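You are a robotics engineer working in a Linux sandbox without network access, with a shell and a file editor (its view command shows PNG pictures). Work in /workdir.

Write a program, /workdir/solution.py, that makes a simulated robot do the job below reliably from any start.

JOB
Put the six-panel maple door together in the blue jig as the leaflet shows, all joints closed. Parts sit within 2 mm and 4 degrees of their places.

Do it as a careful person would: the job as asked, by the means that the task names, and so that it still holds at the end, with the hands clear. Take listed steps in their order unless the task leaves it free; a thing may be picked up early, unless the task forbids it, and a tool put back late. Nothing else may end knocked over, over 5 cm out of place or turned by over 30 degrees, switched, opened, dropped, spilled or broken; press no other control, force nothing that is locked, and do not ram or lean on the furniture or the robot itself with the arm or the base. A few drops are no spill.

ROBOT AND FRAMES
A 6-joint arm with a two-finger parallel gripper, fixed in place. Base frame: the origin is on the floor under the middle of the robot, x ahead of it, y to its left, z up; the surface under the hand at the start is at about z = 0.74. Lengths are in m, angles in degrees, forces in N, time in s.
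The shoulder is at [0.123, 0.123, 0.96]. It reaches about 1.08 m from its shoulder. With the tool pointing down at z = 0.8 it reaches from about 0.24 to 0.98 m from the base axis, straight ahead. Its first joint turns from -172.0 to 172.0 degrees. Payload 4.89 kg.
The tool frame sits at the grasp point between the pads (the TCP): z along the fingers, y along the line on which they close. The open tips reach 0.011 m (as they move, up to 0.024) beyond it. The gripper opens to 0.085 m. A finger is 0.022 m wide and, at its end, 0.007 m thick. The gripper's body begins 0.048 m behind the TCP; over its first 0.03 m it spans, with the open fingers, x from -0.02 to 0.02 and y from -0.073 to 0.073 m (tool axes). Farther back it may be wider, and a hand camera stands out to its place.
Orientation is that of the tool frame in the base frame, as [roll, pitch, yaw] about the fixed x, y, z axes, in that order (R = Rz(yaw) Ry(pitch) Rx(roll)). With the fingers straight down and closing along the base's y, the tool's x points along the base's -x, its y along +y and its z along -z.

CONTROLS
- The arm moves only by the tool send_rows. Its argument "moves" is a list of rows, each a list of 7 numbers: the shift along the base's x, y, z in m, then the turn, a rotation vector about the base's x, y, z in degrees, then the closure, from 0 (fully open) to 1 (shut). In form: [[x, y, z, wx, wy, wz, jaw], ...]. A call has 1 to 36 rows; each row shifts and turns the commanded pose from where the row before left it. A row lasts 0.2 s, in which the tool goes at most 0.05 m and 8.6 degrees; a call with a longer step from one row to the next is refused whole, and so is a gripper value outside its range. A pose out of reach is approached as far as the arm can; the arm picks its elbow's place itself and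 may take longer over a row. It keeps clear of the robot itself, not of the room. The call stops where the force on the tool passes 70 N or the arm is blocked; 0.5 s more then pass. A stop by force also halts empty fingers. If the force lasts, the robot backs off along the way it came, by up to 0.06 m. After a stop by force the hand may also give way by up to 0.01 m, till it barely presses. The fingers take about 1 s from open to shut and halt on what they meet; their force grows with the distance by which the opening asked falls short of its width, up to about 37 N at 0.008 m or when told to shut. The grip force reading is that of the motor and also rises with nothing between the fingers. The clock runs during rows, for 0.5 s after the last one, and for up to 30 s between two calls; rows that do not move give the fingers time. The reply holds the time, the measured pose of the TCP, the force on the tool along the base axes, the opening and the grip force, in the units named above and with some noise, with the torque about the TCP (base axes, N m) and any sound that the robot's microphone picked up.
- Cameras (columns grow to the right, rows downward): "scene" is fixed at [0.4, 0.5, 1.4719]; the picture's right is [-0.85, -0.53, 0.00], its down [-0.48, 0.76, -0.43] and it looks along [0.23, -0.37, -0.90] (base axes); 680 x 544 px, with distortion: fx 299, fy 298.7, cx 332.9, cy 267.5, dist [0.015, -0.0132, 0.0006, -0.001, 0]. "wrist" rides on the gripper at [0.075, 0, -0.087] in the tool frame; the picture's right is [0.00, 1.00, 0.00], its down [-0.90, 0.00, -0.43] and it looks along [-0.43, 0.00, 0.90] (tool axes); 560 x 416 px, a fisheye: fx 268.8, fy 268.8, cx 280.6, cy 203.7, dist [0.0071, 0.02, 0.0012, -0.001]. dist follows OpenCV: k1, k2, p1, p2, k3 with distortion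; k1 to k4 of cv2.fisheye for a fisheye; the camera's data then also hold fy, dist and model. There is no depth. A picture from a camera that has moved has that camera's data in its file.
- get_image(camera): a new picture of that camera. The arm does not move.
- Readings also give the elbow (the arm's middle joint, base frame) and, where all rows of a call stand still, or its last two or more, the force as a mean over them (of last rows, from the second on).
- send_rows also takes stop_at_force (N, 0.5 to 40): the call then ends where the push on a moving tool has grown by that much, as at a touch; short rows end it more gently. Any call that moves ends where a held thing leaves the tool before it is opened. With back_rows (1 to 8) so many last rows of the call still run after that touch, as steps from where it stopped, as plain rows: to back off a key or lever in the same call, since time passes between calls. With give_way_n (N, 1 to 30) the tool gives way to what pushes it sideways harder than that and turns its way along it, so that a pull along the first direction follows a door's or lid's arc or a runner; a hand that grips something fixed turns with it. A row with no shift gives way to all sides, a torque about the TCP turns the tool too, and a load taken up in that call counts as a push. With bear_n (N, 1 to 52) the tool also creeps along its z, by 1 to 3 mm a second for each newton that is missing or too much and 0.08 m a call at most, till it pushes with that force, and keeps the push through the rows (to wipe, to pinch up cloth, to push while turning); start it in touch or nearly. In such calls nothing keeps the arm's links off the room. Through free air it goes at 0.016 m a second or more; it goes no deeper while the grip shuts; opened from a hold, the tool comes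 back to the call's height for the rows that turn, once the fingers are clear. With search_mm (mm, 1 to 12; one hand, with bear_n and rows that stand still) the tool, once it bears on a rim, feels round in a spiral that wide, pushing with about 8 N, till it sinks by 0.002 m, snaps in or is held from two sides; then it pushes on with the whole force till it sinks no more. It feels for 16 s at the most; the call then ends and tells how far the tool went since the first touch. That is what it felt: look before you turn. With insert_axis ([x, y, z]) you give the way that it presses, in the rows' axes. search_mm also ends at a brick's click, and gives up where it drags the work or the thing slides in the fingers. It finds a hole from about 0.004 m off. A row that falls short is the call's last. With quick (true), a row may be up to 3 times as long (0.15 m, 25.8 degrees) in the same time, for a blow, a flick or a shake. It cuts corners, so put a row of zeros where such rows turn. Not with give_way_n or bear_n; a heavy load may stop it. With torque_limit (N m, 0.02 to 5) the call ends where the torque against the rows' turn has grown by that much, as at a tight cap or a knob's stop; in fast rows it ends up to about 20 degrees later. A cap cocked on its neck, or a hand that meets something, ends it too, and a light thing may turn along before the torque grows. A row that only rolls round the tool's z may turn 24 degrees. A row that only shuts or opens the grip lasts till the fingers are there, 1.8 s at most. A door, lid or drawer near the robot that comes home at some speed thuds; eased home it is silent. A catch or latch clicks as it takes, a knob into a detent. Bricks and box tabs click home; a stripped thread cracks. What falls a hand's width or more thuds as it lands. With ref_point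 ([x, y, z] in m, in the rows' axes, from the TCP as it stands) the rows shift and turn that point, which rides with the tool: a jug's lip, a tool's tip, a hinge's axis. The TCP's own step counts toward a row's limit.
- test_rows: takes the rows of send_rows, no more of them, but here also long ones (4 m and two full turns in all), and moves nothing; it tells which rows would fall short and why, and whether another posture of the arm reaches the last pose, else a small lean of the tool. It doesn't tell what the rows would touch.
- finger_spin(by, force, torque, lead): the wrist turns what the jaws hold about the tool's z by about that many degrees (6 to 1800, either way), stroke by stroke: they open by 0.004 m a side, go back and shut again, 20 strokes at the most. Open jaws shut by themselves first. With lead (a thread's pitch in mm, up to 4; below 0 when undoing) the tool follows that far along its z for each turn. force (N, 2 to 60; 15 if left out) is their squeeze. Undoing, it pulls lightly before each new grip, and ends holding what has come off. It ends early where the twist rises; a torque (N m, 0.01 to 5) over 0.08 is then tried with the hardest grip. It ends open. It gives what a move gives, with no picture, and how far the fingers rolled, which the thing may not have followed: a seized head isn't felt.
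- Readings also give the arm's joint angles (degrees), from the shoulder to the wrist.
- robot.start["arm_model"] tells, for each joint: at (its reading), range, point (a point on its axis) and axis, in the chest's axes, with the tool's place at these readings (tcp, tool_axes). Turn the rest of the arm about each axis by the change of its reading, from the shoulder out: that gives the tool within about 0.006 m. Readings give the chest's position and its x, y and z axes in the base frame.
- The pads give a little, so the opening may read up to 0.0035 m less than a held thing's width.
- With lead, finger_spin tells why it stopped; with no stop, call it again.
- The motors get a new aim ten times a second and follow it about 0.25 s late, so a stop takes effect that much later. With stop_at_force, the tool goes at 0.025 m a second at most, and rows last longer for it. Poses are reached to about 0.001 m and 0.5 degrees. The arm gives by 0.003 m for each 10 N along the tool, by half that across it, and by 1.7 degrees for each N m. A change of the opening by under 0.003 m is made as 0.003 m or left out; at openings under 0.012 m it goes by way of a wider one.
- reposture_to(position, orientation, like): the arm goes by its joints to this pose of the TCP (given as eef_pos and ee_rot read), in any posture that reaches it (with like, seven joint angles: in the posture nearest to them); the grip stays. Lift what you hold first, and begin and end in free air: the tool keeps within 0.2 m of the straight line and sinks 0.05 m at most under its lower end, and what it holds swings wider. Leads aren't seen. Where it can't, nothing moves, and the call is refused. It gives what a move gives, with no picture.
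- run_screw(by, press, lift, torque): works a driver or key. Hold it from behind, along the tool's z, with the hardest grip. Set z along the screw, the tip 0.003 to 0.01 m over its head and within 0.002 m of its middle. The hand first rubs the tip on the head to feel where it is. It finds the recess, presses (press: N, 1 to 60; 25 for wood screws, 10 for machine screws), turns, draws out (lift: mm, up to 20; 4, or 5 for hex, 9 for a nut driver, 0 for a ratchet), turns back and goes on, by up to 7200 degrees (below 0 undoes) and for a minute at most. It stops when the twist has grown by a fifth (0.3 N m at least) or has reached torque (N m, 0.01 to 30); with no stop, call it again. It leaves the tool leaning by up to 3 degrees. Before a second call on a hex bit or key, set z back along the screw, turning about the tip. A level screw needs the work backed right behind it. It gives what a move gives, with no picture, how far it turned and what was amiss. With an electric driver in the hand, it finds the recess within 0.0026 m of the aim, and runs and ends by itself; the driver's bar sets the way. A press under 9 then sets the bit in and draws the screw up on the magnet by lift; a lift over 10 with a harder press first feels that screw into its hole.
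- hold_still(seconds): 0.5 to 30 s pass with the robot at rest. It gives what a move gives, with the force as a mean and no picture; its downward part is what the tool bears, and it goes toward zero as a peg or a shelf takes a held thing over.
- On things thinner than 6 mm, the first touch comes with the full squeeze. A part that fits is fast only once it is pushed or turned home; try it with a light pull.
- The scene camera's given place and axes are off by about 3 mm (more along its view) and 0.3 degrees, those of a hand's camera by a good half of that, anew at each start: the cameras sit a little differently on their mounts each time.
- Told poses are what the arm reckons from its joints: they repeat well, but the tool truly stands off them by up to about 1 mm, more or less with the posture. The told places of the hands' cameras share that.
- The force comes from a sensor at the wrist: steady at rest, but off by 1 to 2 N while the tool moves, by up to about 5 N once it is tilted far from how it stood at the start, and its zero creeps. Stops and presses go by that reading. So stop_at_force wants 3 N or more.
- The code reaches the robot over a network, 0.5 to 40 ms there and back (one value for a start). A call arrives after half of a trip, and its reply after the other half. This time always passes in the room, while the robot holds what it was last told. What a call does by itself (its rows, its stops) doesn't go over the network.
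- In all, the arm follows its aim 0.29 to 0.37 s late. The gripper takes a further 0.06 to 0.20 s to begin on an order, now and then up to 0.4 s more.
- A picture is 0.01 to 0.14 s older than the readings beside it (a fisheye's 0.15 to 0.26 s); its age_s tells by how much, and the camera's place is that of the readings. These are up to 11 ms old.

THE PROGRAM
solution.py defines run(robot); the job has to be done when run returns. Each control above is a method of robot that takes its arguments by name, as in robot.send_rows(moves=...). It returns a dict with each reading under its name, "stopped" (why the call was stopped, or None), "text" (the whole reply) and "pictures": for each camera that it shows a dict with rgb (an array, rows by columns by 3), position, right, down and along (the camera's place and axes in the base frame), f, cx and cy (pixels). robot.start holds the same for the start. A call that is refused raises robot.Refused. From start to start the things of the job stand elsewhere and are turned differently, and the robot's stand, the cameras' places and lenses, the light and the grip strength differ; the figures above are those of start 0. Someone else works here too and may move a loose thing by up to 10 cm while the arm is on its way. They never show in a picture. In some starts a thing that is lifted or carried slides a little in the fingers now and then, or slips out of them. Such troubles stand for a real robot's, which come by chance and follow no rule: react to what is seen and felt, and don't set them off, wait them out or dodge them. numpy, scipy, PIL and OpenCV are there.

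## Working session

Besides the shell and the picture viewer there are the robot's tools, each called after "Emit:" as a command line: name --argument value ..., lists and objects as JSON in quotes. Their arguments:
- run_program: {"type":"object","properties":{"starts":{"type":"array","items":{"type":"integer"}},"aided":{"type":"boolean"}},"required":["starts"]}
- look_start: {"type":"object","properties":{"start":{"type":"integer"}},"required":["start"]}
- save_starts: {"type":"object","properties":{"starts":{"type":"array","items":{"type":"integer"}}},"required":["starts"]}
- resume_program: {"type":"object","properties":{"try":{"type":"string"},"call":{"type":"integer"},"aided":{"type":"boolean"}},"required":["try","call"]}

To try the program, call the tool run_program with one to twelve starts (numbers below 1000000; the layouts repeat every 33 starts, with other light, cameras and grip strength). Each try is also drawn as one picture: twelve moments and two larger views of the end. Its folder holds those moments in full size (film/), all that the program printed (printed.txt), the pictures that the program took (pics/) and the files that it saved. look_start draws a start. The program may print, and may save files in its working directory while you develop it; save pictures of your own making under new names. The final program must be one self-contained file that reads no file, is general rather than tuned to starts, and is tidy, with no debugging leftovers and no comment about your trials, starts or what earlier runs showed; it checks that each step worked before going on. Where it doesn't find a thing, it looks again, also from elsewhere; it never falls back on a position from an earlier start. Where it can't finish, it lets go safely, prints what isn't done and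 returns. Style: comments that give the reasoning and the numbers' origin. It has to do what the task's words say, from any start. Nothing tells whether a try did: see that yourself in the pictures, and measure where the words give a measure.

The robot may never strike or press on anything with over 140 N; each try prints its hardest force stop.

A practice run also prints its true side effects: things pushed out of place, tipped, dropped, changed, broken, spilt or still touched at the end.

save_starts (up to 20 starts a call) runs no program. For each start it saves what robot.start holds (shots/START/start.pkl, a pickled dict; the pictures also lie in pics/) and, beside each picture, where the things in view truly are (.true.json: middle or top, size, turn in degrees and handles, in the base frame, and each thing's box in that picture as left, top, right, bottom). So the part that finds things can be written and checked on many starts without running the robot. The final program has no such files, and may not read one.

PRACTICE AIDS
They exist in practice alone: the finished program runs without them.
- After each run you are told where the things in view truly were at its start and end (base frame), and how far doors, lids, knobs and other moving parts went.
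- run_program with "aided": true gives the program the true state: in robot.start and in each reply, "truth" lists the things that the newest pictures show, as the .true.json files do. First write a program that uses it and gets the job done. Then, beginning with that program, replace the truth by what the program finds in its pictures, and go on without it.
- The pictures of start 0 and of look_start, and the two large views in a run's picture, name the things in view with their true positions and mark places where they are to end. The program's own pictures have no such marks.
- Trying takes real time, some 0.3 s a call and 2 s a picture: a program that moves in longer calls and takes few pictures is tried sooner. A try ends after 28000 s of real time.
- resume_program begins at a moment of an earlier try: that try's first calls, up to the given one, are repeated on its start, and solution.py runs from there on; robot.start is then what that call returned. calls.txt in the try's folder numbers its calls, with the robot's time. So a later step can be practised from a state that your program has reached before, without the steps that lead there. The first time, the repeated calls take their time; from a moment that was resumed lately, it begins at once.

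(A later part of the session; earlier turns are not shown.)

```bash
cd /workdir && cat src/i_job.py
```

```text
# ---------------------------------------------------------------- taking and setting down

class Handler(Planner):
    """Takes parts up, sets them down, and shoves those that it can't take."""

    def __init__(self, robot):
        super().__init__(robot)
        self.origin, self.first_hold = None, None       # where the held part lay, and how it first sat in the fingers

    def aim_with(self, goal, point, height):
        """Moves a point that rides with the tool to a height over its goal, and corrects by the readings.

        The arm lands up to a millimetre and half a degree off its aim, but it reads its pose far better.
        """
        arm = self.arm
        arm.line(lifted(goal @ inv(point), height), still=2)
        for _ in range(2):
            error = (goal[:3, 3] - (arm.T @ point)[:3, 3]) * [1, 1, 0]
            if np.linalg.norm(error) > 0.6 * MM:
                arm.line(shift(*0.8 * error) @ arm.aim, still=2)

    def verify(self, part, view, expected):
        """Makes sure that a picture which shows a part's place shows the part there."""
        shown = len(Outline(view, part.shape, part.T, self.others(part), sides=not part.level).uv) > 40
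        if shown and not self.confirm(part, view):
            self.forget(part)
            raise Trouble(f"a {part.shape.kind} is not where it was")
        way, angle = apart(expected, part.T)
        if way > 6 * MM or angle > 4:
            raise Trouble(f"a {part.shape.kind} has been moved")

    def straddle(self, part, tool):
        """Gets the fingers round a panel's width, which leaves them only 1 mm a side.

        The hand comes down rolled, with one finger 4 mm beside the panel and the other above it. The
        first pushes the panel along a little, and the second is then sure to clear it.
        """
        arm, up = self.arm, upward(tool)
        cost, side = self.lean(tool, self.obstacles(part)[1:])
        if cost == np.inf:
            return False
        ways = [leaning(tool, side), leaning(tool, side, -2.5 * MM), leaning(tool, side, -2.5 * MM, 0)]
        arm.line(shift(*up * 0.009) @ ways[0], step=0.008, still=2)
        arm.line(shift(*up * -0.003) @ ways[0], step=0.0008, still=1, stop_at_force=3.5)
        height = (arm.T - ways[0])[:3, 3] @ up
        if height > 3 * MM:         # it has come down on the panel
            return False
        return all(arm.line(shift(*up * (height + 0.8 * MM)) @ T, step=0.002, stop_at_force=10) for T in ways)

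    def pick(self, plan):
        """Takes a resting part and lifts it clear of its neighbours."""
        arm, part, expected = self.arm, plan.part, plan.part.T
        width = thickness(part.shape, plan.square)

        def over(way):
            return shift(*upward(part.T @ plan.grip) * way) @ part.T @ plan.grip
        self.fumbles += 1
        view = self.overlook(part.T[:3, 3], 0.3) if part.shape is STILE else None
        if view:            # only a look across a stile shows both its ends
            self.verify(part, view, expected)
        arm.grip(plan.opening)
        self.travel(over(HOVER))
        self.verify(part, self.look(), expected)
        arm.line(over(0.03), still=2)
        self.verify(part, self.look(), expected)
        if width > 0.08:
            reached = self.straddle(part, over(0))
        else:
            reached = arm.line(over(0), step=0.004, still=1, stop_at_force=6)
        if reached:
            arm.grip(0)
        # The pads give by up to 3.5 mm.
        if not reached or not -3.5 * MM < arm.width - width < 1.5 * MM + plan.opening / 10:
            arm.grip(plan.opening)
            arm.line(over(HOVER), step=0.015, still=2)
            self.forget(part)
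            raise Trouble(f"a {part.shape.kind} could not be gripped")
        # The pads centre the part and square it; along them it stays where it was.
        hold = inv(plan.square)
        hold[[0, 2], 3] += (inv(arm.T) @ part.T - inv(plan.grip))[[0, 2], 3]
        hold = turn(Y, numbers(inv(arm.T) @ part.T @ plan.grip)[4] / DEG) @ hold
        self.held, self.origin, self.hold, self.first_hold = part, arm.T @ hold, hold, hold
        arm.least_width, things = width - 3.5 * MM, self.obstacles()[1:]
        up = max((Z, upward(arm.T)),
                 key=lambda up: min(self.room(shift(*up * way) @ arm.T, things) for way in (0.02, HOVER)))
        self.carry([shift(*up * way) @ arm.aim for way in (0.003, 0.008, 0.015, 0.025, 0.04, HOVER)])
        self.fumbles = self.shoved = 0

    def carry(self, poses, **options):
        if not self.arm.send(poses, still=2, **options):
            raise Trouble(f"the arm was stopped: {self.arm.stopped}")

    def check_hold(self):
        """A picture in which the held part's pose in the fingers has been measured.

        It may have swivelled between the pads, or slid along them the way that gravity has pulled.
        """
        view, part = self.look(), self.held
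        others, first = self.others(part), view.tool @ self.first_hold
        pulls = [heading(-T[2, 2::-2]) for T in (self.origin @ inv(self.first_hold), view.tool) if abs(T[2, 1]) < 0.95]
        pads, fan = view.tool @ shift(0, 0, 0.01) @ turn(Y, np.mean(pulls)), np.sin(np.ptp(pulls) / 2 * DEG)

        def fitted(start, *prior):
            return Fit([view], part.shape, start, np.r_[spread(*prior), 0.2], others, sides=True, frame=pads)

        def merit(fit):
            across, _, down, _, swivel, _ = numbers(inv(pads) @ fit.T @ inv(first) @ pads) / spread(1, 1, 1, 1, 1, 1)
            astray = max(0, abs(across) - 1.5 * fan * max(down, 0))
            return fit.evidence - (abs(down) + abs(swivel)) / 10 - astray ** 2 / 4
        kept = fitted(part.T, 0.5, 0.3, 0.5, 0.4, 0.5, 0.4)
        ranges = {0: span(12 * MM * fan + MM, MM), 2: span(12 * MM, 1.5 * MM) + 9 * MM, 4: span(3 * DEG, 0.5 * DEG)}
        starts = [kept.T]
        for T, angle in itertools.product((first, kept.T), span(12, 6)):
            swivelled = pads @ turn(Y, angle) @ inv(pads) @ T
            starts += best_shifts(view, part.shape, swivelled, ranges, 3, others, True, pads)
        slid = max((fitted(start, 0.6 + 3 * fan, 0.3, 3, 0.3, 3, 0.3) for start in starts), key=merit)
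        part.T = (slid if merit(slid) > merit(kept) + 1 else kept).T
        self.hold = inv(view.tool) @ part.T
        return view

    def let_go(self):
        arm = self.arm
        arm.grip(loosened(arm.width, arm.T))
        self.held = None
        if abs(arm.T[2, 1]) > 0.5:      # a finger is under the part, and must slide out
            self.withdraw(-arm.T[:3, 2])
        else:
            self.withdraw()

    def set_down(self, T):
        """Sets the held part down by feel. Unless it then stands squarely, it has to be found again."""
        arm, part = self.arm, self.held
        self.travel(lifted(T @ inv(self.hold), HOVER))
        self.check_hold()
        arm.line(lifted(T @ inv(self.hold), 0.015), step=0.01)
        arm.line(lifted(T @ inv(self.hold), -0.004), step=0.002, still=1, stop_at_force=5)
        part.T, part.strayed = T, True
        part.level = np.abs(T[2, :3]).max() > 0.9999 and abs((arm.T @ self.hold - T)[2, 3]) < 5 * MM
        self.let_go()
        if not part.level:
            self.forget(part)

    def put_back(self):
        """Empties the fingers after a mishap."""
        arm, part, least = self.arm, self.held, self.arm.least_width
        arm.grip(0)
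        if arm.width > least:
            arm.least_width = least
            self.check_hold()
            self.withdraw(Z)        # its lower end may be in a groove
            self.set_down(self.origin)
        else:
            part.T, self.held = arm.T @ self.hold, None
            self.forget(part)
            self.withdraw()

    def move_over(self, part, slot, planned=()):
        """Moves a part on the bench to where it can go straight to a place. False if it can't be done."""
        plan = self.reach_for(part)
        there = self.free_place(part, plan.square, slot, planned) if plan else None
        if there is None:
            return False
        self.pick(plan)
        self.set_down(there)
        return True

    def shove(self, part, slot):
        """Drags or pushes a part toward open bench with the shut fingers; then it has to be found again.

        False if it can't be done.
        """
        arm, plan = self.arm, self.plan_shove(part, slot)
        self.fumbles, self.shoved = 0, self.shoved + 1 if plan else 0
        if plan is None:
            return False
        tool, way, on_top, follows = plan
        arm.grip(0)
        far, close = closing_in(tool)
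        self.travel(far)
        push = max(6 + arm.force[2], 1)     # the sensor's zero shifts as the hand tilts
        if arm.line(close, step=0.005, stop_at_force=4):
            arm.line(lifted(tool, -0.008 * on_top), step=0.0015, still=1, stop_at_force=4)
        if follows:     # the tips grip wood better than the bench does, once the push has had time to build up
            arm.send([arm.aim] * 6 + arm.steps(arm.aim, shift(*way) @ arm.aim, 0.005),
                     bear_n=float(push), insert_axis=[0, 0, -1])
        elif on_top:    # the arm's give over 1.2 mm makes a push of 4 to 8 N
            arm.line(lifted(arm.aim, -1.2 * MM), still=1)
            arm.line(shift(*way) @ arm.aim, step=0.003, stop_at_force=15)
        else:
            arm.line(shift(*way + MM * Z) @ arm.aim, step=0.003, stop_at_force=10)
        arm.aim = arm.T
        self.withdraw()
        self.forget(part)
        return True


# ---------------------------------------------------------------- putting the door together

class Joiner(Handler):
    def hosts(self, slot):
        """The places of the parts that guide a part into its own place."""
        if slot.shape.kind == "rail":
            return self.steps[0]
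        reach = slot.shape.half[0] + 0.03
        return [rail for rail in self.steps[1] if rail.part and abs(rail.at[0, 3] - slot.at[0, 3]) < reach]

    def target(self, slot, view=None):
        """Where a part belongs (door's axes), going by where its hosts really stand."""
        places, errors = [], []
        for host in self.hosts(slot):
            part = host.part
            if view:
                prior = spread(0.7, 0.7, 0.2, 0.2, 0.1, 0.1)
                fit = Fit([view], part.shape, part.T, prior, self.others(part), within=0.3)
                if fit.support > 0.5:
                    part.T = fit.T
            mouth = np.array([(slot if part.shape is STILE else host).at[0, 3], 0, host.at[2, 3] + part.shape.half[2]])
            places.append(mouth[0] - slot.at[0, 3])
            errors.append(apply(inv(self.jig.T) @ part.T @ inv(host.at @ host.attitude), mouth) - mouth)
        if not places:
            return self.jig.T @ slot.at
        dx, dy, _ = np.mean(errors, 0)
        slope = np.dot(places, np.array(errors)[:, 1]) / (np.dot(places, places) + 0.01)
        return self.jig.T @ slot.at @ shift(dx, dy) @ turn(Z, slope / DEG)

    def lower(self, slot, home, floor, doubt):
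        """Lowers the held part by feel, down to a height over its place. Returns the height it got to.

        It may hang lower in the fingers than is thought, by `doubt`.
        """
        arm, axes = self.arm, home[:3, :3].T
        free = [(arm.force, arm.torque)]        # what the sensor reads in free air

        def height(tool):
            return (tool @ self.hold)[2, 3] - home[2, 3]

        def go(to, step, limit):
            return arm.line(lifted(arm.aim, to - height(arm.aim)), step=step, still=2, stop_at_force=limit)

        last, stride, nudges = np.zeros(3), 0.0, 0
        while nudges < 14:
            now = height(arm.aim)
            ahead = slot.catches[slot.catches - doubt < now]
            if now < floor + 0.1 * MM or (not floor and not len(ahead)):
                break
            # Past a catch in small steps: 6 N on one end, which takes 2.5 mm, would swivel the part in the fingers.
            stopped = not go(max(floor, min(now - 2 * MM, ahead.max(initial=-1) + doubt)), 0.005, 7)
            force, torque = np.array([arm.force, arm.torque]) - np.mean(free, 0)
            if height(arm.T) > slot.catches[0] and not stopped and np.linalg.norm(force) < 1.2:
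                free.append((arm.force, arm.torque))
            push, foot = axes @ force, (arm.T @ self.hold)[:3, 3] - slot.shape.half[2] * Z
            _, twist, spin = axes @ (torque + np.cross(arm.T[:3, 3] - foot, force))
            # A light touch at a stile's end shows only in the torque; a lead-in there also turns it aside.
            perched = slot.shape is STILE and abs(twist) > 0.2 and abs(spin) < abs(twist) / 4
            if not (stopped or push[2] > 2.5 or perched):
                continue
            # A lead-in pushes the right way. An end that lands on a flat shows by its torque.
            way = np.sign(push) * (np.abs(push) > 1.2) * [1, 1, 0]
            if abs(twist) > 0.08 and slot.lengthwise < height(arm.T) + 3 * MM:
                way[0] = np.sign(twist)
            if not way.any() or height(arm.T) < slot.catches[-1] - 2.5 * MM:
                return height(arm.T)
            # A muntin has 0.4 mm of play; longer strides follow only while the way stays the same.
            stride = min(stride + 0.2 * MM, 1.2 * MM) if way @ last > 0 else 0.5 * MM
            last, nudges = way, nudges + 1
            clear = lifted(arm.aim, height(arm.T) + 2 * MM - height(arm.aim))      # or the host would be dragged along
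            arm.send([clear, clear, shift(*axes.T @ way * stride) @ clear], still=1)
        # It is pressed home. If nothing stops it, it has missed the groove.
        if not floor and nudges < 14 and go(-11 * MM, 0.0015, 7):
            return np.inf
        return height(arm.T)

    def deepest(self, slot, goal):
        """The least height over its place at which the held part can be let go, for the hand's sake."""
        tool, things = goal @ inv(self.hold), self.obstacles()[1:]
        for height in np.arange(*slot.release, 0.002):
            if self.strain_down([lifted(tool, height)], self.arm.width, things) < np.inf:
                return height
        raise Trouble(f"the hand has no room to set the {slot.name}")

    def insert(self, plan):
        """Puts the held part in its place and lets go."""
        arm, slot, part = self.arm, plan.slot, self.held
        slot.attitude = plan.attitude
        entry, foot = slot.catches[0], shift(0, 0, -part.shape.half[2])
        # A part that the camera sees edge on shows best beside the door, against the blue plate.
        aside = shift(0, 0.022 + part.shape.half[1] if part.shape.kind in ("panel", "muntin") else 0, 0)

        def tool_at(place, height):
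            return lifted(place @ plan.attitude, entry + height) @ inv(self.hold)
        self.travel(tool_at(self.target(slot) @ aside, ABOVE))
        for dx, dy in ((0, 0), (0, 0), (0, 1.5), (0, -1.5), (2.5, 0), (-2.5, 0)):
            self.carry(arm.steps(arm.aim, tool_at(self.target(slot) @ aside, 0.018), 0.01))
            home = self.target(slot, self.check_hold())
            floor = self.deepest(slot, home @ plan.attitude)
            doubt = 4.5 * MM + min(apart(self.first_hold, self.hold)[0] / 2, 5 * MM)      # more, if it has slid
            self.carry(arm.steps(arm.aim, tool_at(home, 0.014), 0.01))
            self.aim_with(home @ shift(dx * MM, dy * MM) @ foot, self.hold @ inv(plan.attitude) @ foot,
                          entry + doubt + 2.5 * MM)
            # Once it is past its last catch, a part can't but go home.
            if self.lower(slot, home, floor, doubt) < max(floor + 3 * MM, slot.catches[-1] - 2.5 * MM):
                break
            self.carry(arm.steps(arm.aim, lifted(arm.aim, (home - arm.aim @ self.hold)[2, 3] + entry + 0.018), 0.008))
        else:
            raise Trouble(f"the {slot.name} doesn't go in")
        part.T, part.fitted, slot.part = home @ plan.attitude, True, part
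        self.let_go()

    def regrip(self, plan):
        """Changes the hold on the lower stile from its width to its faces. Returns the new plan.

        It is laid on the jig's cheeks with its groove toward the robot. The hand slants down with
        one finger under its front edge, and the pads tip it up about its back edge as they shut.
        """
        part, slot, (_, thick, wide) = self.held, plan.slot, STILE.half
        edge = self.jig.T @ shift(0, -wide, 0.038)
        lying = shift(0, wide, thick) @ ABOUT @ turn(X, 90) @ plan.attitude
        self.set_down(edge @ lying)
        opening, things, options = 2 * (thick + 2 * wide * np.sin(30 * DEG) + 3 * MM), self.obstacles(part)[1:], []
        for _, G in grasps(STILE)[:2]:
            square = inv(plan.attitude) @ G
            tool = edge @ turn(X, 30) @ lying @ square
            cost = self.strain([tool, tool @ shift(0, 0, -HOVER)], opening, things) + self.way_home(slot, G, things)
            options.append(Plan(cost, part, opening, inv(edge @ lying) @ tool, square, slot, plan.attitude))
        plan = min(options, key=lambda option: option.cost)
        if part not in self.parts or plan.cost == np.inf:
            raise Trouble("the lower stile can't be stood up")
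        self.pick(plan)
        self.check_hold()       # it slides back by about 13 mm as it tips up
        return plan

    def adopt(self, slot):
        """Takes a part that has slipped from the fingers into its place for fitted."""
        home = self.jig.T @ slot.at
        for part in self.loose(slot.shape.kind) if slot.attitude is not None else []:
            T = inv(home) @ part.T
            square = np.abs(np.diag(T)).min() > 0.995
            if square and np.abs(T[:2, 3]).max() < 3 * MM and abs(T[2, 3]) < slot.catches[0] - 5 * MM:
                part.shape, part.T = slot.shape, lifted(home, T[2, 3]) @ slot.attitude
                part.known, part.fitted, slot.part = True, True, part
                return

    def proud(self, slot):
        """How far a fitted part stands above its place at its two ends; None if it isn't seen there."""
        part, front = slot.part, heading(self.jig.T[:3, 1])
        home = self.jig.T @ slot.at
        for distances in ((0.24, 0.2, 0.28), (0.3, 0.34)):
            view = self.look_at(apply(home, (0, 0, part.shape.half[2] / 2)),
                                [(distance, slant, front + swerve) for swerve in (0, 25, -25)
                                 for distance in distances for slant in (50, 40, 60, 30)])
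            if view is None:
                continue
            others, prior = self.others(part), spread(1, 0.4, 3, 0.2, 1, 0.2)
            fit = Fit([view], part.shape, part.T, prior, others, reach=4.0)
            if fit.support < 0.5:
                ranges = {2: span(0.012, 1.5 * MM), 4: span(0.009, 1.5 * MM) / part.shape.half[0]}
                fit = Fit([view], part.shape, best_shift(view, part.shape, part.T, ranges, others), prior, others)
            if fit.support >= 0.5:
                ends = np.outer([-1, 1], X) * part.shape.half
                return apply(inv(home) @ fit.T @ inv(slot.attitude), ends)[:, 2]
        return None

    def press(self, slot, ends):
        """Pushes a fitted part's higher end down with the shut fingers. Returns the height that they felt."""
        arm, half = self.arm, slot.shape.half
        arm.grip(0)
        things = self.obstacles(slot.part)[1:]
        x = half[0] * (2 * ends.argmax() - 1) * (0.9 if slot.shape is STILE else 0.3)
        for tilt, yaw in itertools.product((0, 15, 30, 40), (90, 0, 180, -90)):
            touch = self.jig.T @ slot.at @ shift(x, 0, half[2]) @ turn(Z, yaw) @ fingers_at(0, 0, 0, tilt)
            if self.strain([lifted(touch, up) for up in (-0.002, 0.02, 0.04)], 0, things) < 4:
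                self.travel(lifted(touch, 0.04))
                arm.line(lifted(touch, ends.max() + 0.006), step=0.01)
                arm.line(lifted(touch, -0.009), step=0.0015, still=1, stop_at_force=15)
                height = (arm.T - touch)[2, 3]
                arm.line(lifted(arm.aim, 0.04), step=0.015, still=1)
                return height
        return np.inf

    def inspect(self, slot):
        """Looks whether a part is home, and presses on an end that is not. If that fails, it counts as loose."""
        felt = np.full(2, np.inf)
        for _ in range(4):
            ends = self.proud(slot)
            if ends is None:
                break
            ends[felt < 0.5 * MM] = 0       # touch is surer than sight
            if ends.max() < 1.5 * MM:
                return
            felt[ends.argmax()] = self.press(slot, ends)
        self.forget(slot.part)
        slot.part = None
        raise Trouble(f"the {slot.name} is not in its place")

    def choices(self, slot):
        """The loose parts that may do for a place, in the order in which to try them."""
        kind = slot.shape.kind
        if not all(p.known for p in self.loose(kind)):
            self.identify(kind)
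        parts = [p for p in self.loose(kind) if p.shape is slot.shape or not p.known]
        if slot.shape is STILE:     # one is laid out groove up, the other groove down
            return sorted(parts, key=lambda p: -p.known * p.T[2, 2] * slot.attitudes[0][2, 2])[:1]
        # Strays come first, then the farthest: the fuller the jig, the less the arm can reach past it.
        foot = self.arm.points[0]
        return sorted(parts, key=lambda p: (not p.known, not p.strayed, -np.linalg.norm(p.T[:3, 3] - foot)))

    def prepare(self, slot):
        """A plan for a place; or None, if a part first had to be moved over."""
        parts, loose = self.choices(slot), [p for p in self.parts if not p.fitted]
        way_in = blocks(slot.shape.hull + np.outer(Z, (0, 0.3)), self.jig.T @ slot.at)
        last = {s.shape.kind: s for s in itertools.chain(*self.steps) if not s.part}

        def place(part):
            return slot if part in parts else last[part.shape.kind]
        # A part that lies askew may be on the jig or on another part, so those come first, from the
        # top down. If the hand can't get at the part that is needed, its neighbours make room.
        askew = sorted((p for p in loose if not p.level), key=lambda p: -p.T[2, 3])
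        near = [p for p in loose
                if parts and p not in parts + askew and clearance(p.blocks(), parts[0].blocks()) < 0.03]
        for group in filter(None, [*([p] for p in askew), parts, *([p] for p in near)]):
            for part in group if self.fumbles < 3 else []:
                plan = self.choose(slot, part) if part in parts and part.known else None
                if plan:
                    return plan
                # Panels in the holder make room for one another as they are used.
                if (part.strayed or part.shape is not PANEL or part in near) and self.move_over(part, place(part)):
                    return None
            if self.shove(group[0], place(group[0])):
                return None
            if clearance(group[0].blocks(), way_in) < 0:
                parts = group
                break
        if not parts:
            raise Trouble(f"no {slot.shape.name} is to be seen")
        self.forget(parts[0])
        raise Trouble(f"the hand can't get at a {parts[0].shape.kind}")

    def fetch_muntins(self):
        """Brings over the muntins that the standing rails would put out of reach."""
        slot, rails = self.steps[3][1], [blocks(MIDDLE_RAIL.hull, self.jig.T @ rail.at) for rail in self.steps[1]]
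        self.search()
        for part in self.loose("muntin"):
            if not self.choose(slot, part, rails, bound=4.5):
                self.move_over(part, slot, rails)

    def put_in(self, slot):
        for _ in range(8):
            if not slot.part:
                self.search()
                self.adopt(slot)
            plan = None if slot.part else self.prepare(slot)
            if plan:
                self.pick(plan)
                self.insert(self.regrip(plan) if self.needs_regrip(slot, plan.attitude @ plan.square) else plan)
            if slot.part:
                return self.inspect(slot)
        raise Trouble(f"no {slot.shape.name} can be taken")

    def keep_at(self, task, *args):
        """Does a task, starting it afresh with empty fingers after a mishap, until the same one has come six times."""
        mishaps = []
        while True:
            try:
                if self.held:
                    self.put_back()
                return task(*args)
            except Trouble as trouble:
                mishaps.append(str(trouble)[:24])
                if mishaps.count(mishaps[-1]) == 6:
                    raise
                print(f"{trouble}; trying again")

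    def build(self):
        self.keep_at(self.survey)
        for step in self.steps:
            if step is self.steps[1]:
                self.keep_at(self.fetch_muntins)
            for slot in step:
                self.keep_at(self.put_in, slot)

    def stand_down(self):
        """Leaves the hand empty and clear of everything."""
        arm = self.arm
        with contextlib.suppress(Trouble):
            if self.held:
                self.put_back()
        with contextlib.suppress(Trouble):
            if self.held:       # it couldn't be put back: it is lowered onto whatever is under it
                arm.least_width = 0.0
                arm.line(lifted(arm.aim, self.bench - arm.aim[2, 3]), step=0.003, stop_at_force=5)
                self.let_go()
            self.withdraw()


def run(robot):
    joiner = Joiner(robot)
    try:
        joiner.build()
        print("The door is together, and each part was seen to be home.")
    except Trouble as trouble:
        left = [slot.name for step in joiner.steps for slot in step if not slot.part]
        print(f"Given up: {trouble}. Not done: {', '.join(left)}.")
    joiner.stand_down()
```

```bash
cd /workdir && cat src/h_plan.py
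```

```text
# ---------------------------------------------------------------- the door, and ways to hold its parts

HOVER = 0.06        # the hand's height over a grasp for the last look at the part
ABOVE = 0.025       # a part's height over the door when it arrives there


class Slot:
    """A part's place in the door, in mm from the jig's origin.

    `catches` are the heights above that place at which the part's lower edge has to find its way
    into something. `attitudes` are the turns of the shape that are right there. Where the hand can't
    go all the way, the part is let go between the heights `release`, where grooves guide it already.
    """

    def __init__(self, name, shape, x, z, catches, attitudes, release):
        self.name, self.shape, self.attitudes = name, shape, attitudes
        self.at, self.catches, self.release = shift(x * MM, 0, z * MM), np.array(catches) * MM, np.array(release) * MM
        # Down to this height a part passes between two rails, and it is its length that may not fit.
        self.lengthwise = self.catches[-3] if shape in (PANEL, MUNTIN) else np.inf
        self.part, self.attitude = None, None       # what stands there, and which way round


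SAME, OVER, END_FOR_END, ABOUT = ANY_WAY = np.eye(4), turn(X, 180), turn(Y, 180), turn(Z, 180)


def leaflet():
    """The leaflet's steps, each a list of places. The heights add up from the jig's plate at 12.1 mm."""
    bays = -145, 0, 145
    return [[Slot("lower stile", STILE, 0, 34.6, [25.4], [SAME, ABOUT], (0, 12))],
            [Slot("right end rail", END_RAIL, -217.5, 137.1, [24, 14], [SAME, OVER], (0, 9)),      # grooves face inward
             *[Slot("middle rail", MIDDLE_RAIL, x, 137.1, [24, 14], ANY_WAY, (0, 9)) for x in (-72.5, 72.5)],
             Slot("left end rail", END_RAIL, 217.5, 137.1, [24, 14], [ABOUT, END_FOR_END], (0, 9))],
            [Slot("lower panel", PANEL, x, 88.8, [194, 170, 10], ANY_WAY, (7, 135)) for x in bays],
            [Slot("muntin", MUNTIN, x, 136.3, [119.8, 95.8, 86.5, 9.3], ANY_WAY, (0, 72)) for x in bays],
            [Slot("upper panel", PANEL, x, 183.9, [99, 75, 9.3], ANY_WAY, (0, 48)) for x in bays],
            [Slot("top stile", STILE, 0, 239.6, [24, 14, 8.6], [OVER, END_FOR_END], (0, 12))]]


def finger_drop(width, tilt):
    """How far the lowest corner of a finger lies below the TCP when the hand tilts."""
    return finger_tip(width) * np.cos(tilt * DEG) + 0.011 * abs(np.sin(tilt * DEG))


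def fingers_at(x, z, width, tilt):
    """The hand, closing along y, with its finger tips at x and their lowest corner at z."""
    return shift(x - finger_tip(0) * np.sin(tilt * DEG), 0, z + finger_drop(width, tilt)) @ pointing_down(0, tilt)


@functools.cache
def grasps(shape):
    """Poses of the hand on a part in the door (door's axes, from the part's middle), with costs."""
    found = []
    if shape.kind == "rail":
        # A rail is taken lying flat with the hand tilted along it, and stood up by a quarter turn: the
        # hand then leans toward the robot, and its camera sees the lower tenon.
        for lean, up in itertools.product((45, 37, 53, 30, 60, 70), (20, 0, 40, 60)):
            depth = -7 * MM + finger_drop(0.045, 90 - lean)         # the tips stay 2.5 mm off the bench
            found.append((abs(lean - 45) / 15 + abs(up - 20) / 30, shift(0, depth, up * MM) @ pointing_down(90, -lean)))
        return sorted(found, key=lambda grasp: grasp[0])
    # The others are taken by their faces from above. Deep between the rails the hand must tilt to
    # get its camera clear of them. A stile is heavy enough to swivel unless held in the middle.
    tilts = (0, 10, 15, 22, 30, 40, 55, -10, -20, -30, -40, -55)
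    offsets = (0,) if shape is STILE else (0, 10, 20, 28, 36, -10, -20, -30)
    for yaw, tilt, offset, depth in itertools.product((0, 180), tilts, offsets, (25, 19, 14)):
        tool = fingers_at(offset * MM, shape.half[2] - depth * MM, 2 * shape.half[1], tilt)
        found.append((abs(tilt) / 20 + abs(offset) / 25 + (25 - depth) / 10, turn(Z, yaw) @ tool))
    # One that has fallen flat is taken across its width, and the hand then faces the door. The tips
    # stay off the bench, and under a stile they stay in front of the panels.
    fronts = {"panel": [(0, 4.5)], "stile": [(0, 5)],
              "muntin": itertools.product((0, 20, -20, 35, -35), (16, 10))}[shape.kind]
    for yaw, (tilt, depth), offset in itertools.product((0, 180), fronts, (0,) if shape is STILE else (0, 15, -15)):
        tool = fingers_at(offset * MM, shape.half[1] - depth * MM, 2 * shape.half[2], tilt)
        found.append((3 + abs(tilt) / 20 + abs(offset) / 25 + (depth == 10), turn(X, -90) @ turn(Z, yaw) @ tool))
    return sorted(found, key=lambda grasp: grasp[0])


def thickness(shape, grip):
    """A shape's size between the pads, for a pose of the tool in its frame."""
    return 2 * shape.half @ np.abs(grip[:3, 1])


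def loosened(width, tool):
    """The opening at which a part is let go: 7 mm a side, but only 2 mm if it lies on a finger."""
    return min(OPEN, width + (0.014 if abs(tool[2, 1]) < 0.5 else 0.004))


def upward(tool):
    """The steepest way along the pads, by which they come to a part and leave it."""
    return unit(Z - tool[2, 1] * tool[:3, 1])


def leaning(tool, side, gap=3 * MM, roll=6.0):
    """The open hand, set off to one side by a gap and rolled about that side's finger tip."""
    tip = shift(0, side * OPEN / 2, finger_tip(OPEN))
    return tool @ shift(0, side * gap) @ tip @ turn(X, side * roll) @ inv(tip)


def closing_in(tool):
    """The poses by which shut fingers come to a touch: first along themselves, then straight down."""
    return [lifted(tool, 0.005) @ shift(0, 0, -back) for back in (0.04, 0)]


def from_above(tool):
    return tool[2, 2] < -0.3 and abs(tool[2, 1]) < 0.75


def shapes_attitudes(shape):
    """The four ways in which a shape can rest on a long face, lying along x."""
    return [turn(X, roll) @ turn(Y, 90 * (shape.kind == "rail")) for roll in (0, 90, 180, 270)]


class Plan:
    """One way to take a part: the opening, and the tool's pose in the part's frame before the fingers
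    shut (`grip`) and after (`square`). For a place in the door, also the part's attitude there."""

    def __init__(self, cost, part, opening, grip, square, slot=None, attitude=None):
        self.cost, self.part, self.opening, self.grip, self.square = cost, part, opening, grip, square
        self.slot, self.attitude = slot, attitude


class Planner(Scout):
    """Chooses how to take a part, and where to put one that can't go straight into the door."""

    def __init__(self, robot):
        super().__init__(robot)
        self.steps = leaflet()
        self.fumbles, self.shoved = 0, 0        # failed grips, and shoves, since a part last came up

    def strain(self, poses, width, things):
        """The cost of the hand's passing through some poses: low with room to spare; infinite if it can't."""
        gap, cost, slab = 0.01, 0.0, self.slab()
        for T in poses:
            q = self.arm.solve(T)
            if q is None:
                return np.inf
            body = self.body(q, T, width, load=False)
            # The finger tips may come close to the bench; the links, known to 6 mm, may not.
            gap = min(gap, clearance(body, things, 0.01), 10 * clearance(body, slab, 0.01) - 0.005,
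                      clearance(body[:5], slab, 0.016) - 0.006)
            if gap < 0.9 * MM:
                return np.inf
            # Near a straight elbow or the wrist's dead point, small moves of the tool are large ones of the joints.
            cost = max(cost, (28 * DEG - q[2]) / (10 * DEG), (0.5 - abs(np.sin(q[4]))) / 0.15,
                       (10 * DEG - self.arm.leeway(q)) / DEG)
        return cost + max(0.0, 7 * MM - gap) / (2 * MM)

    def lean(self, tool, things):
        """The cost of the leaning hand with which a panel's width is straddled, and the better side for it."""
        poses = {side: shift(*upward(tool) * 2 * MM) @ leaning(tool, side) for side in (-1, 1)}
        return min((self.strain([T], OPEN, things), side) for side, T in poses.items())

    def way_in(self, part, grip, planned=()):
        """The cost of coming down on a part, and the opening that leaves most room."""
        tool, width = part.T @ grip, thickness(part.shape, grip)
        poses = [shift(*upward(tool) * way) @ tool for way in (0, 0.03, HOVER)]
        best, things = (np.inf, None), np.vstack([self.obstacles(part)[1:], *planned])
        if (self.strain(poses[:1], min(width, OPEN), things) < np.inf       # the tips go deeper as they shut
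                and (width < 0.08 or self.lean(tool, things)[0] < np.inf)):
            things = np.vstack([things, part.blocks()])
            for margin in (9, 7, 5, 3.5, 2.5):
                opening = min(OPEN, width + 2 * margin * MM)
                best = min(best, (self.strain(poses, opening, things), opening), key=lambda option: option[0])
                if best[0] == 0:
                    break
        return best

    def needs_regrip(self, slot, G):
        """Whether a grasp is the one across the lower stile's width: the hand can't face the jig so low."""
        return slot is self.steps[0][0] and abs(G[2, 1]) > 0.8

    def strain_down(self, poses, width, things):
        """The cost of some poses with the fingers on a part, or with them loosened, whichever is more."""
        cost = self.strain(poses, loosened(width, poses[0]), things)
        return cost if cost == np.inf else max(cost, self.strain(poses, width, things))

    def way_home(self, slot, G, things):
        """The cost of bringing a part to its place with a grasp; letting go early costs, too."""
        if self.needs_regrip(slot, G):
            return 0.0
        home = self.jig.T @ slot.at @ G
        width, best = thickness(slot.shape, G), np.inf
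        for height in np.arange(slot.release[0], slot.release[1] - 2 * MM, 0.006):
            early = (height - slot.release[0]) / 0.02
            if early < best:
                heights = height, (height + slot.catches[0]) / 2, slot.catches[0] + ABOVE
                best = min(best, early + self.strain_down([lifted(home, up) for up in heights], width, things))
        return best

    def choose(self, slot, part, planned=(), bound=np.inf):
        """The cheapest plan that takes a part straight to a place, or None.

        `planned` are blocks that will stand in the way by then.
        """
        things, best = np.vstack([self.obstacles(part)[1:], *planned]), None
        for cost, G in grasps(slot.shape):
            if cost >= bound:
                break
            home = None
            for attitude in slot.attitudes:
                grip = inv(attitude) @ G
                more, opening = self.way_in(part, grip, planned) if from_above(part.T @ grip) else (np.inf, None)
                if cost + more < bound:
                    home = self.way_home(slot, G, things) if home is None else home
                    if cost + more + home < bound:
                        best = Plan(cost + more + home, part, opening, grip, grip, slot, attitude)
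                        bound = best.cost
        return best

    def grips(self, part):
        """Ways to get hold of a part as it lies: a cost, and the tool's pose before and after the fingers shut.

        Where room or reach is short, the hand may roll a little off square; the pads then turn the
        part their way as they shut.
        """
        box = part.shape.hull[0, :, 1]
        for closing in np.eye(3)[2 * part.shape.half < 0.06]:
            if abs(part.T[2, :3] @ closing) > 0.75:
                continue
            up = unit(part.T[2, :3] * (1 - closing)) + 1e-9
            frame, width = pose(np.c_[np.cross(closing, up), closing, up]), 2 * box @ closing
            shares = (0,) if part.shape is STILE else (0, 0.3, -0.3, 0.6, -0.6, 0.85, -0.85)
            for x, depth in itertools.product(np.multiply(shares, np.abs(frame[:3, 0]) @ box), (0.025, 0.015)):
                ends = (np.array([-box, box]) - x * frame[:3, 0]) / up
                top, bottom = ends.max(0).min(), ends.min(0).max()
                for roll, tilt, yaw in itertools.product(span(30, 10), span(50, 12.5), (0, 180)):
                    square = shift(x, 0, max(top - depth, bottom)) @ turn(Z, yaw) @ fingers_at(0, 0, width, tilt)
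                    grip = frame @ turn(X, roll) @ square
                    # The lower finger stays 3 mm off the bench.
                    tips = [(a * 0.011, b * (width / 2 + 0.016), finger_tip(width)) for a in (-1, 1) for b in (-1, 1)]
                    rise = max((part.T @ frame @ turn(X, roll))[2, 2], 0.3)
                    back = max(0, self.bench + 3 * MM - apply(part.T @ grip, tips)[:, 2].min()) / rise
                    held = min(depth, top - bottom) - back
                    if held > 0.009 and abs(roll) < 20 * (top - bottom) / width + 1:
                        square = shift(0, 0, back) @ square
                        cost = abs(roll) / 4 + abs(tilt) / 25 + abs(x) / 0.035 + (0.025 - held) / 0.012
                        yield cost, frame @ turn(X, roll) @ square, frame @ square

    def reach_for(self, part, bound=np.inf):
        """The cheapest plan to get hold of a part in any way, or None."""
        best = None
        for cost, grip, square in sorted(self.grips(part), key=lambda option: option[0]):
            if cost >= bound:
                break
            more, opening = self.way_in(part, grip)
            if cost + more < bound:
                best, bound = Plan(cost + more, part, opening, grip, square), cost + more
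        return best

    def resting(self, shape, point, attitude):
        """The pose of a shape over a point of the bench, with its lowest edge on it."""
        return shift(*point[:2], self.bench + np.abs(attitude[2, :3]) @ shape.hull[0, :, 1]) @ attitude

    def free_place(self, part, grip, slot, planned=()):
        """Where to let go of a part, held with a grip, so that it then goes straight to a place; or None.

        If no way of standing it will do, it is let go leaning over, to fall flat.
        """
        shape, things = part.shape, np.vstack([self.obstacles(part)[1:], *planned])
        ends = np.outer([-1, 1], shape.half * shape.length)
        points = apply(self.jig.T, [(x, y, 0) for x in span(0.6, 0.025) for y in span(0.25, 0.025)])[:, :2]
        # The arm is at its best about 0.6 m from its foot; the shorter the way, the better.
        awkward = (np.abs(np.linalg.norm(points - self.arm.points[0, :2], axis=1) - 0.6) / 0.1
                   + np.linalg.norm(points - part.T[:2, 3], axis=1) / 0.2)
        options = []
        for lean, stand in itertools.product((0, 40, -40), shapes_attitudes(shape)):
            held, after = turn(X, lean) @ stand, turn(X, 90 * np.sign(lean)) @ stand
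            # Only a part on its edge is tipped over, and a panel is too thin to be left on its edge.
            useful = abs(stand[2, 1]) < 0.5 if lean else shape is not PANEL
            if (useful and from_above(held @ grip) and abs((stand @ grip)[2, 1]) < 0.1
                    and any(from_above(after @ inv(a) @ G) for a in slot.attitudes for _, G in grasps(slot.shape))):
                options.append((held, shift(0, -np.sign(lean) * 0.02) @ after))
        for (held, after), (need, bound) in itertools.product(options, ((0.035, 3.0), (0.02, 6.0), (0.012, 12.0))):
            bound += 9 * (abs(after[2, 1]) > 0.5 and shape.kind != "rail")      # what a grasp across the width costs
            for point, yaw in itertools.product(points[np.argsort(awkward)[:400]], range(-180, 180, 30)):
                spin = turn(Z, yaw + heading(part.T[:3, :3] @ shape.length))
                there, then = (Part(shape, self.resting(shape, point, spin @ T)) for T in (held, after))
                if (self.outside(apply(then.T, ends)).max() < -0.06 and clearance(then.blocks(), things, 0.04) > need
                        and self.way_in(there, grip)[0] < 3 and self.choose(slot, then, planned, bound)):
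                    return there.T
        return None

    def takes(self, part, slot, T):
        """Whether a part could be taken if it came to rest at about some pose."""
        was, part.T = part.T, self.laid_down(part.shape, T)
        plan = self.reach_for(part, 2) or self.choose(slot, part, bound=12 if part.shape is PANEL else 7)
        part.T = was
        return plan is not None

    def slides(self, part, slot, ahead):
        """How far a part may slide in one direction: lengths, each with its merit.

        Room round the part counts, and not being at arm's length. Far more counts that the way leads
        to where it can be taken, with 25 mm to spare.
        """
        corners = apply(part.T, list(itertools.product(*part.shape.hull[0])))
        # It may lean on the leaflet's board, and so cut into the margin that is kept round that.
        groups = np.split(self.obstacles(part)[1:], [len(self.white)])
        least = [min(clearance(part.blocks(), things), 0) - 2.5 * MM for things in groups]
        brink, foot = max(-0.04, self.outside(corners).max()), self.arm.points[0]
        stops, taken = [], False
        for step, length in enumerate(np.arange(1, 25) * 0.0125, 1):
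            T = shift(*ahead * length) @ part.T
            gaps = [clearance(part.blocks(T), things, 0.07) for things in groups]
            if np.less(gaps, least).any() or self.outside(corners + ahead * length).max() > brink:
                break
            if step % 2:
                continue
            merit = min(gaps) / 2 - 0.1 * length - 0.5 * max(0, np.linalg.norm((T[:3, 3] - foot)[:2]) - 0.72)
            stops += [(length, merit)] if step > 2 else []
            before, taken = taken, self.takes(part, slot, T)
            if before and taken:
                return [(stop, 0.3 + merit - 0.3 * (length - stop)) for stop, _ in stops]
        return stops[:4]

    def shoves(self, part, slot):
        """Ways to move a part that can't be gripped with the shut fingers, the best first.

        Each is the finger tips' first place, their level way from there, and whether they press on
        the part's top (else they push its side).
        """
        box, top = part.shape.hull[0, :, 1], np.abs(part.T[2, :3]).argmax()
        if clearance(part.blocks(), self.obstacles(part)[1 + len(self.white):]) < -8 * MM:
            return []       # it stands in the holder or in a groove
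        corners = apply(part.T, list(itertools.product(*zip(-box, box))))
        along = np.cross(Z, part.T[:3, 1]) if abs(part.T[2, 1]) < 0.9 else part.T[:3, :3] @ part.shape.length
        spots = [(np.sign(part.T[2, a]),) if a == top else (0, 0.45, -0.45, 0.85, -0.85) for a in range(3)]
        options = []
        for yaw in np.arange(0, 360, 15) + heading(along):
            ahead = turn(Z, yaw)[:3, 0]
            behind = part.T[:3, 3] + ahead * (((corners - part.T[:3, 3]) @ ahead).min() - 0.02)
            behind[2] = max(min(part.T[2, 3] - 0.005, corners[:, 2].min() + 0.03), self.bench + 2 * MM)
            chance = self.rng.normal() * 0.008 * self.shoved        # so that a vain shove isn't done over and over
            for length, merit in self.slides(part, slot, ahead):
                for spot in itertools.product(*spots):
                    options.append((merit + chance - 0.006 * np.linalg.norm(spot), apply(part.T, box * spot),
                                    ahead * length, True))
                for aside in (0, 7 * MM, -7 * MM):      # the tips are wide enough to catch even a panel's edge so
                    options.append((merit + chance - 0.02 - abs(aside), behind + aside * np.cross(Z, ahead),
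                                    ahead * (length + 0.01), False))
        return [option[1:] for option in sorted(options, key=lambda option: -option[0])]

    def plan_shove(self, part, slot):
        """The hand's first pose, its way, whether it presses on top and whether it follows that top down; or None."""
        things, front, tilts = self.obstacles(part)[1:], heading(self.jig.T[:3, 1]), np.array([0, 20, 35, 55, 70, 82])

        @functools.cache
        def touches(point, on_top):
            """The hand's poses with its tips at a point, the cheapest first."""
            found = []
            for tilt, yaw in itertools.product(np.union1d(tilts, -tilts), front + np.arange(0, 360, 30)):
                lowest = turn(Z, yaw)[:3, 0] * 0.011 * np.sign(tilt) * np.cos(tilt * DEG) * on_top
                tool = shift(*point + lowest) @ turn(Z, yaw) @ fingers_at(0, 0, 0, tilt)
                cost = abs(tilt) / 25 + self.strain([tool], 0, things)
                if cost < 7 and self.strain(closing_in(tool), 0, np.vstack([things, part.blocks()])) < np.inf:
                    found.append((cost, tool))
            return sorted(found, key=lambda option: option[0])
        for point, way, on_top in self.shoves(part, slot):
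            # Tips that follow a low part sink by a quarter of their way, if it falls from under them.
            follows = on_top and point[2] < self.bench + 0.06
            sink = follows * min(0.01 + np.linalg.norm(way) / 4, point[2] - self.bench - 2 * MM)
            for _, tool in touches(tuple(point), on_top):
                poses = [shift(*(way - sink * Z) * share) @ tool for share in (1, 0.5, 0.75, 0.25)]
                if self.strain(poses, 0, things) < 4.5:
                    return tool, way, on_top, follows
        return None
```

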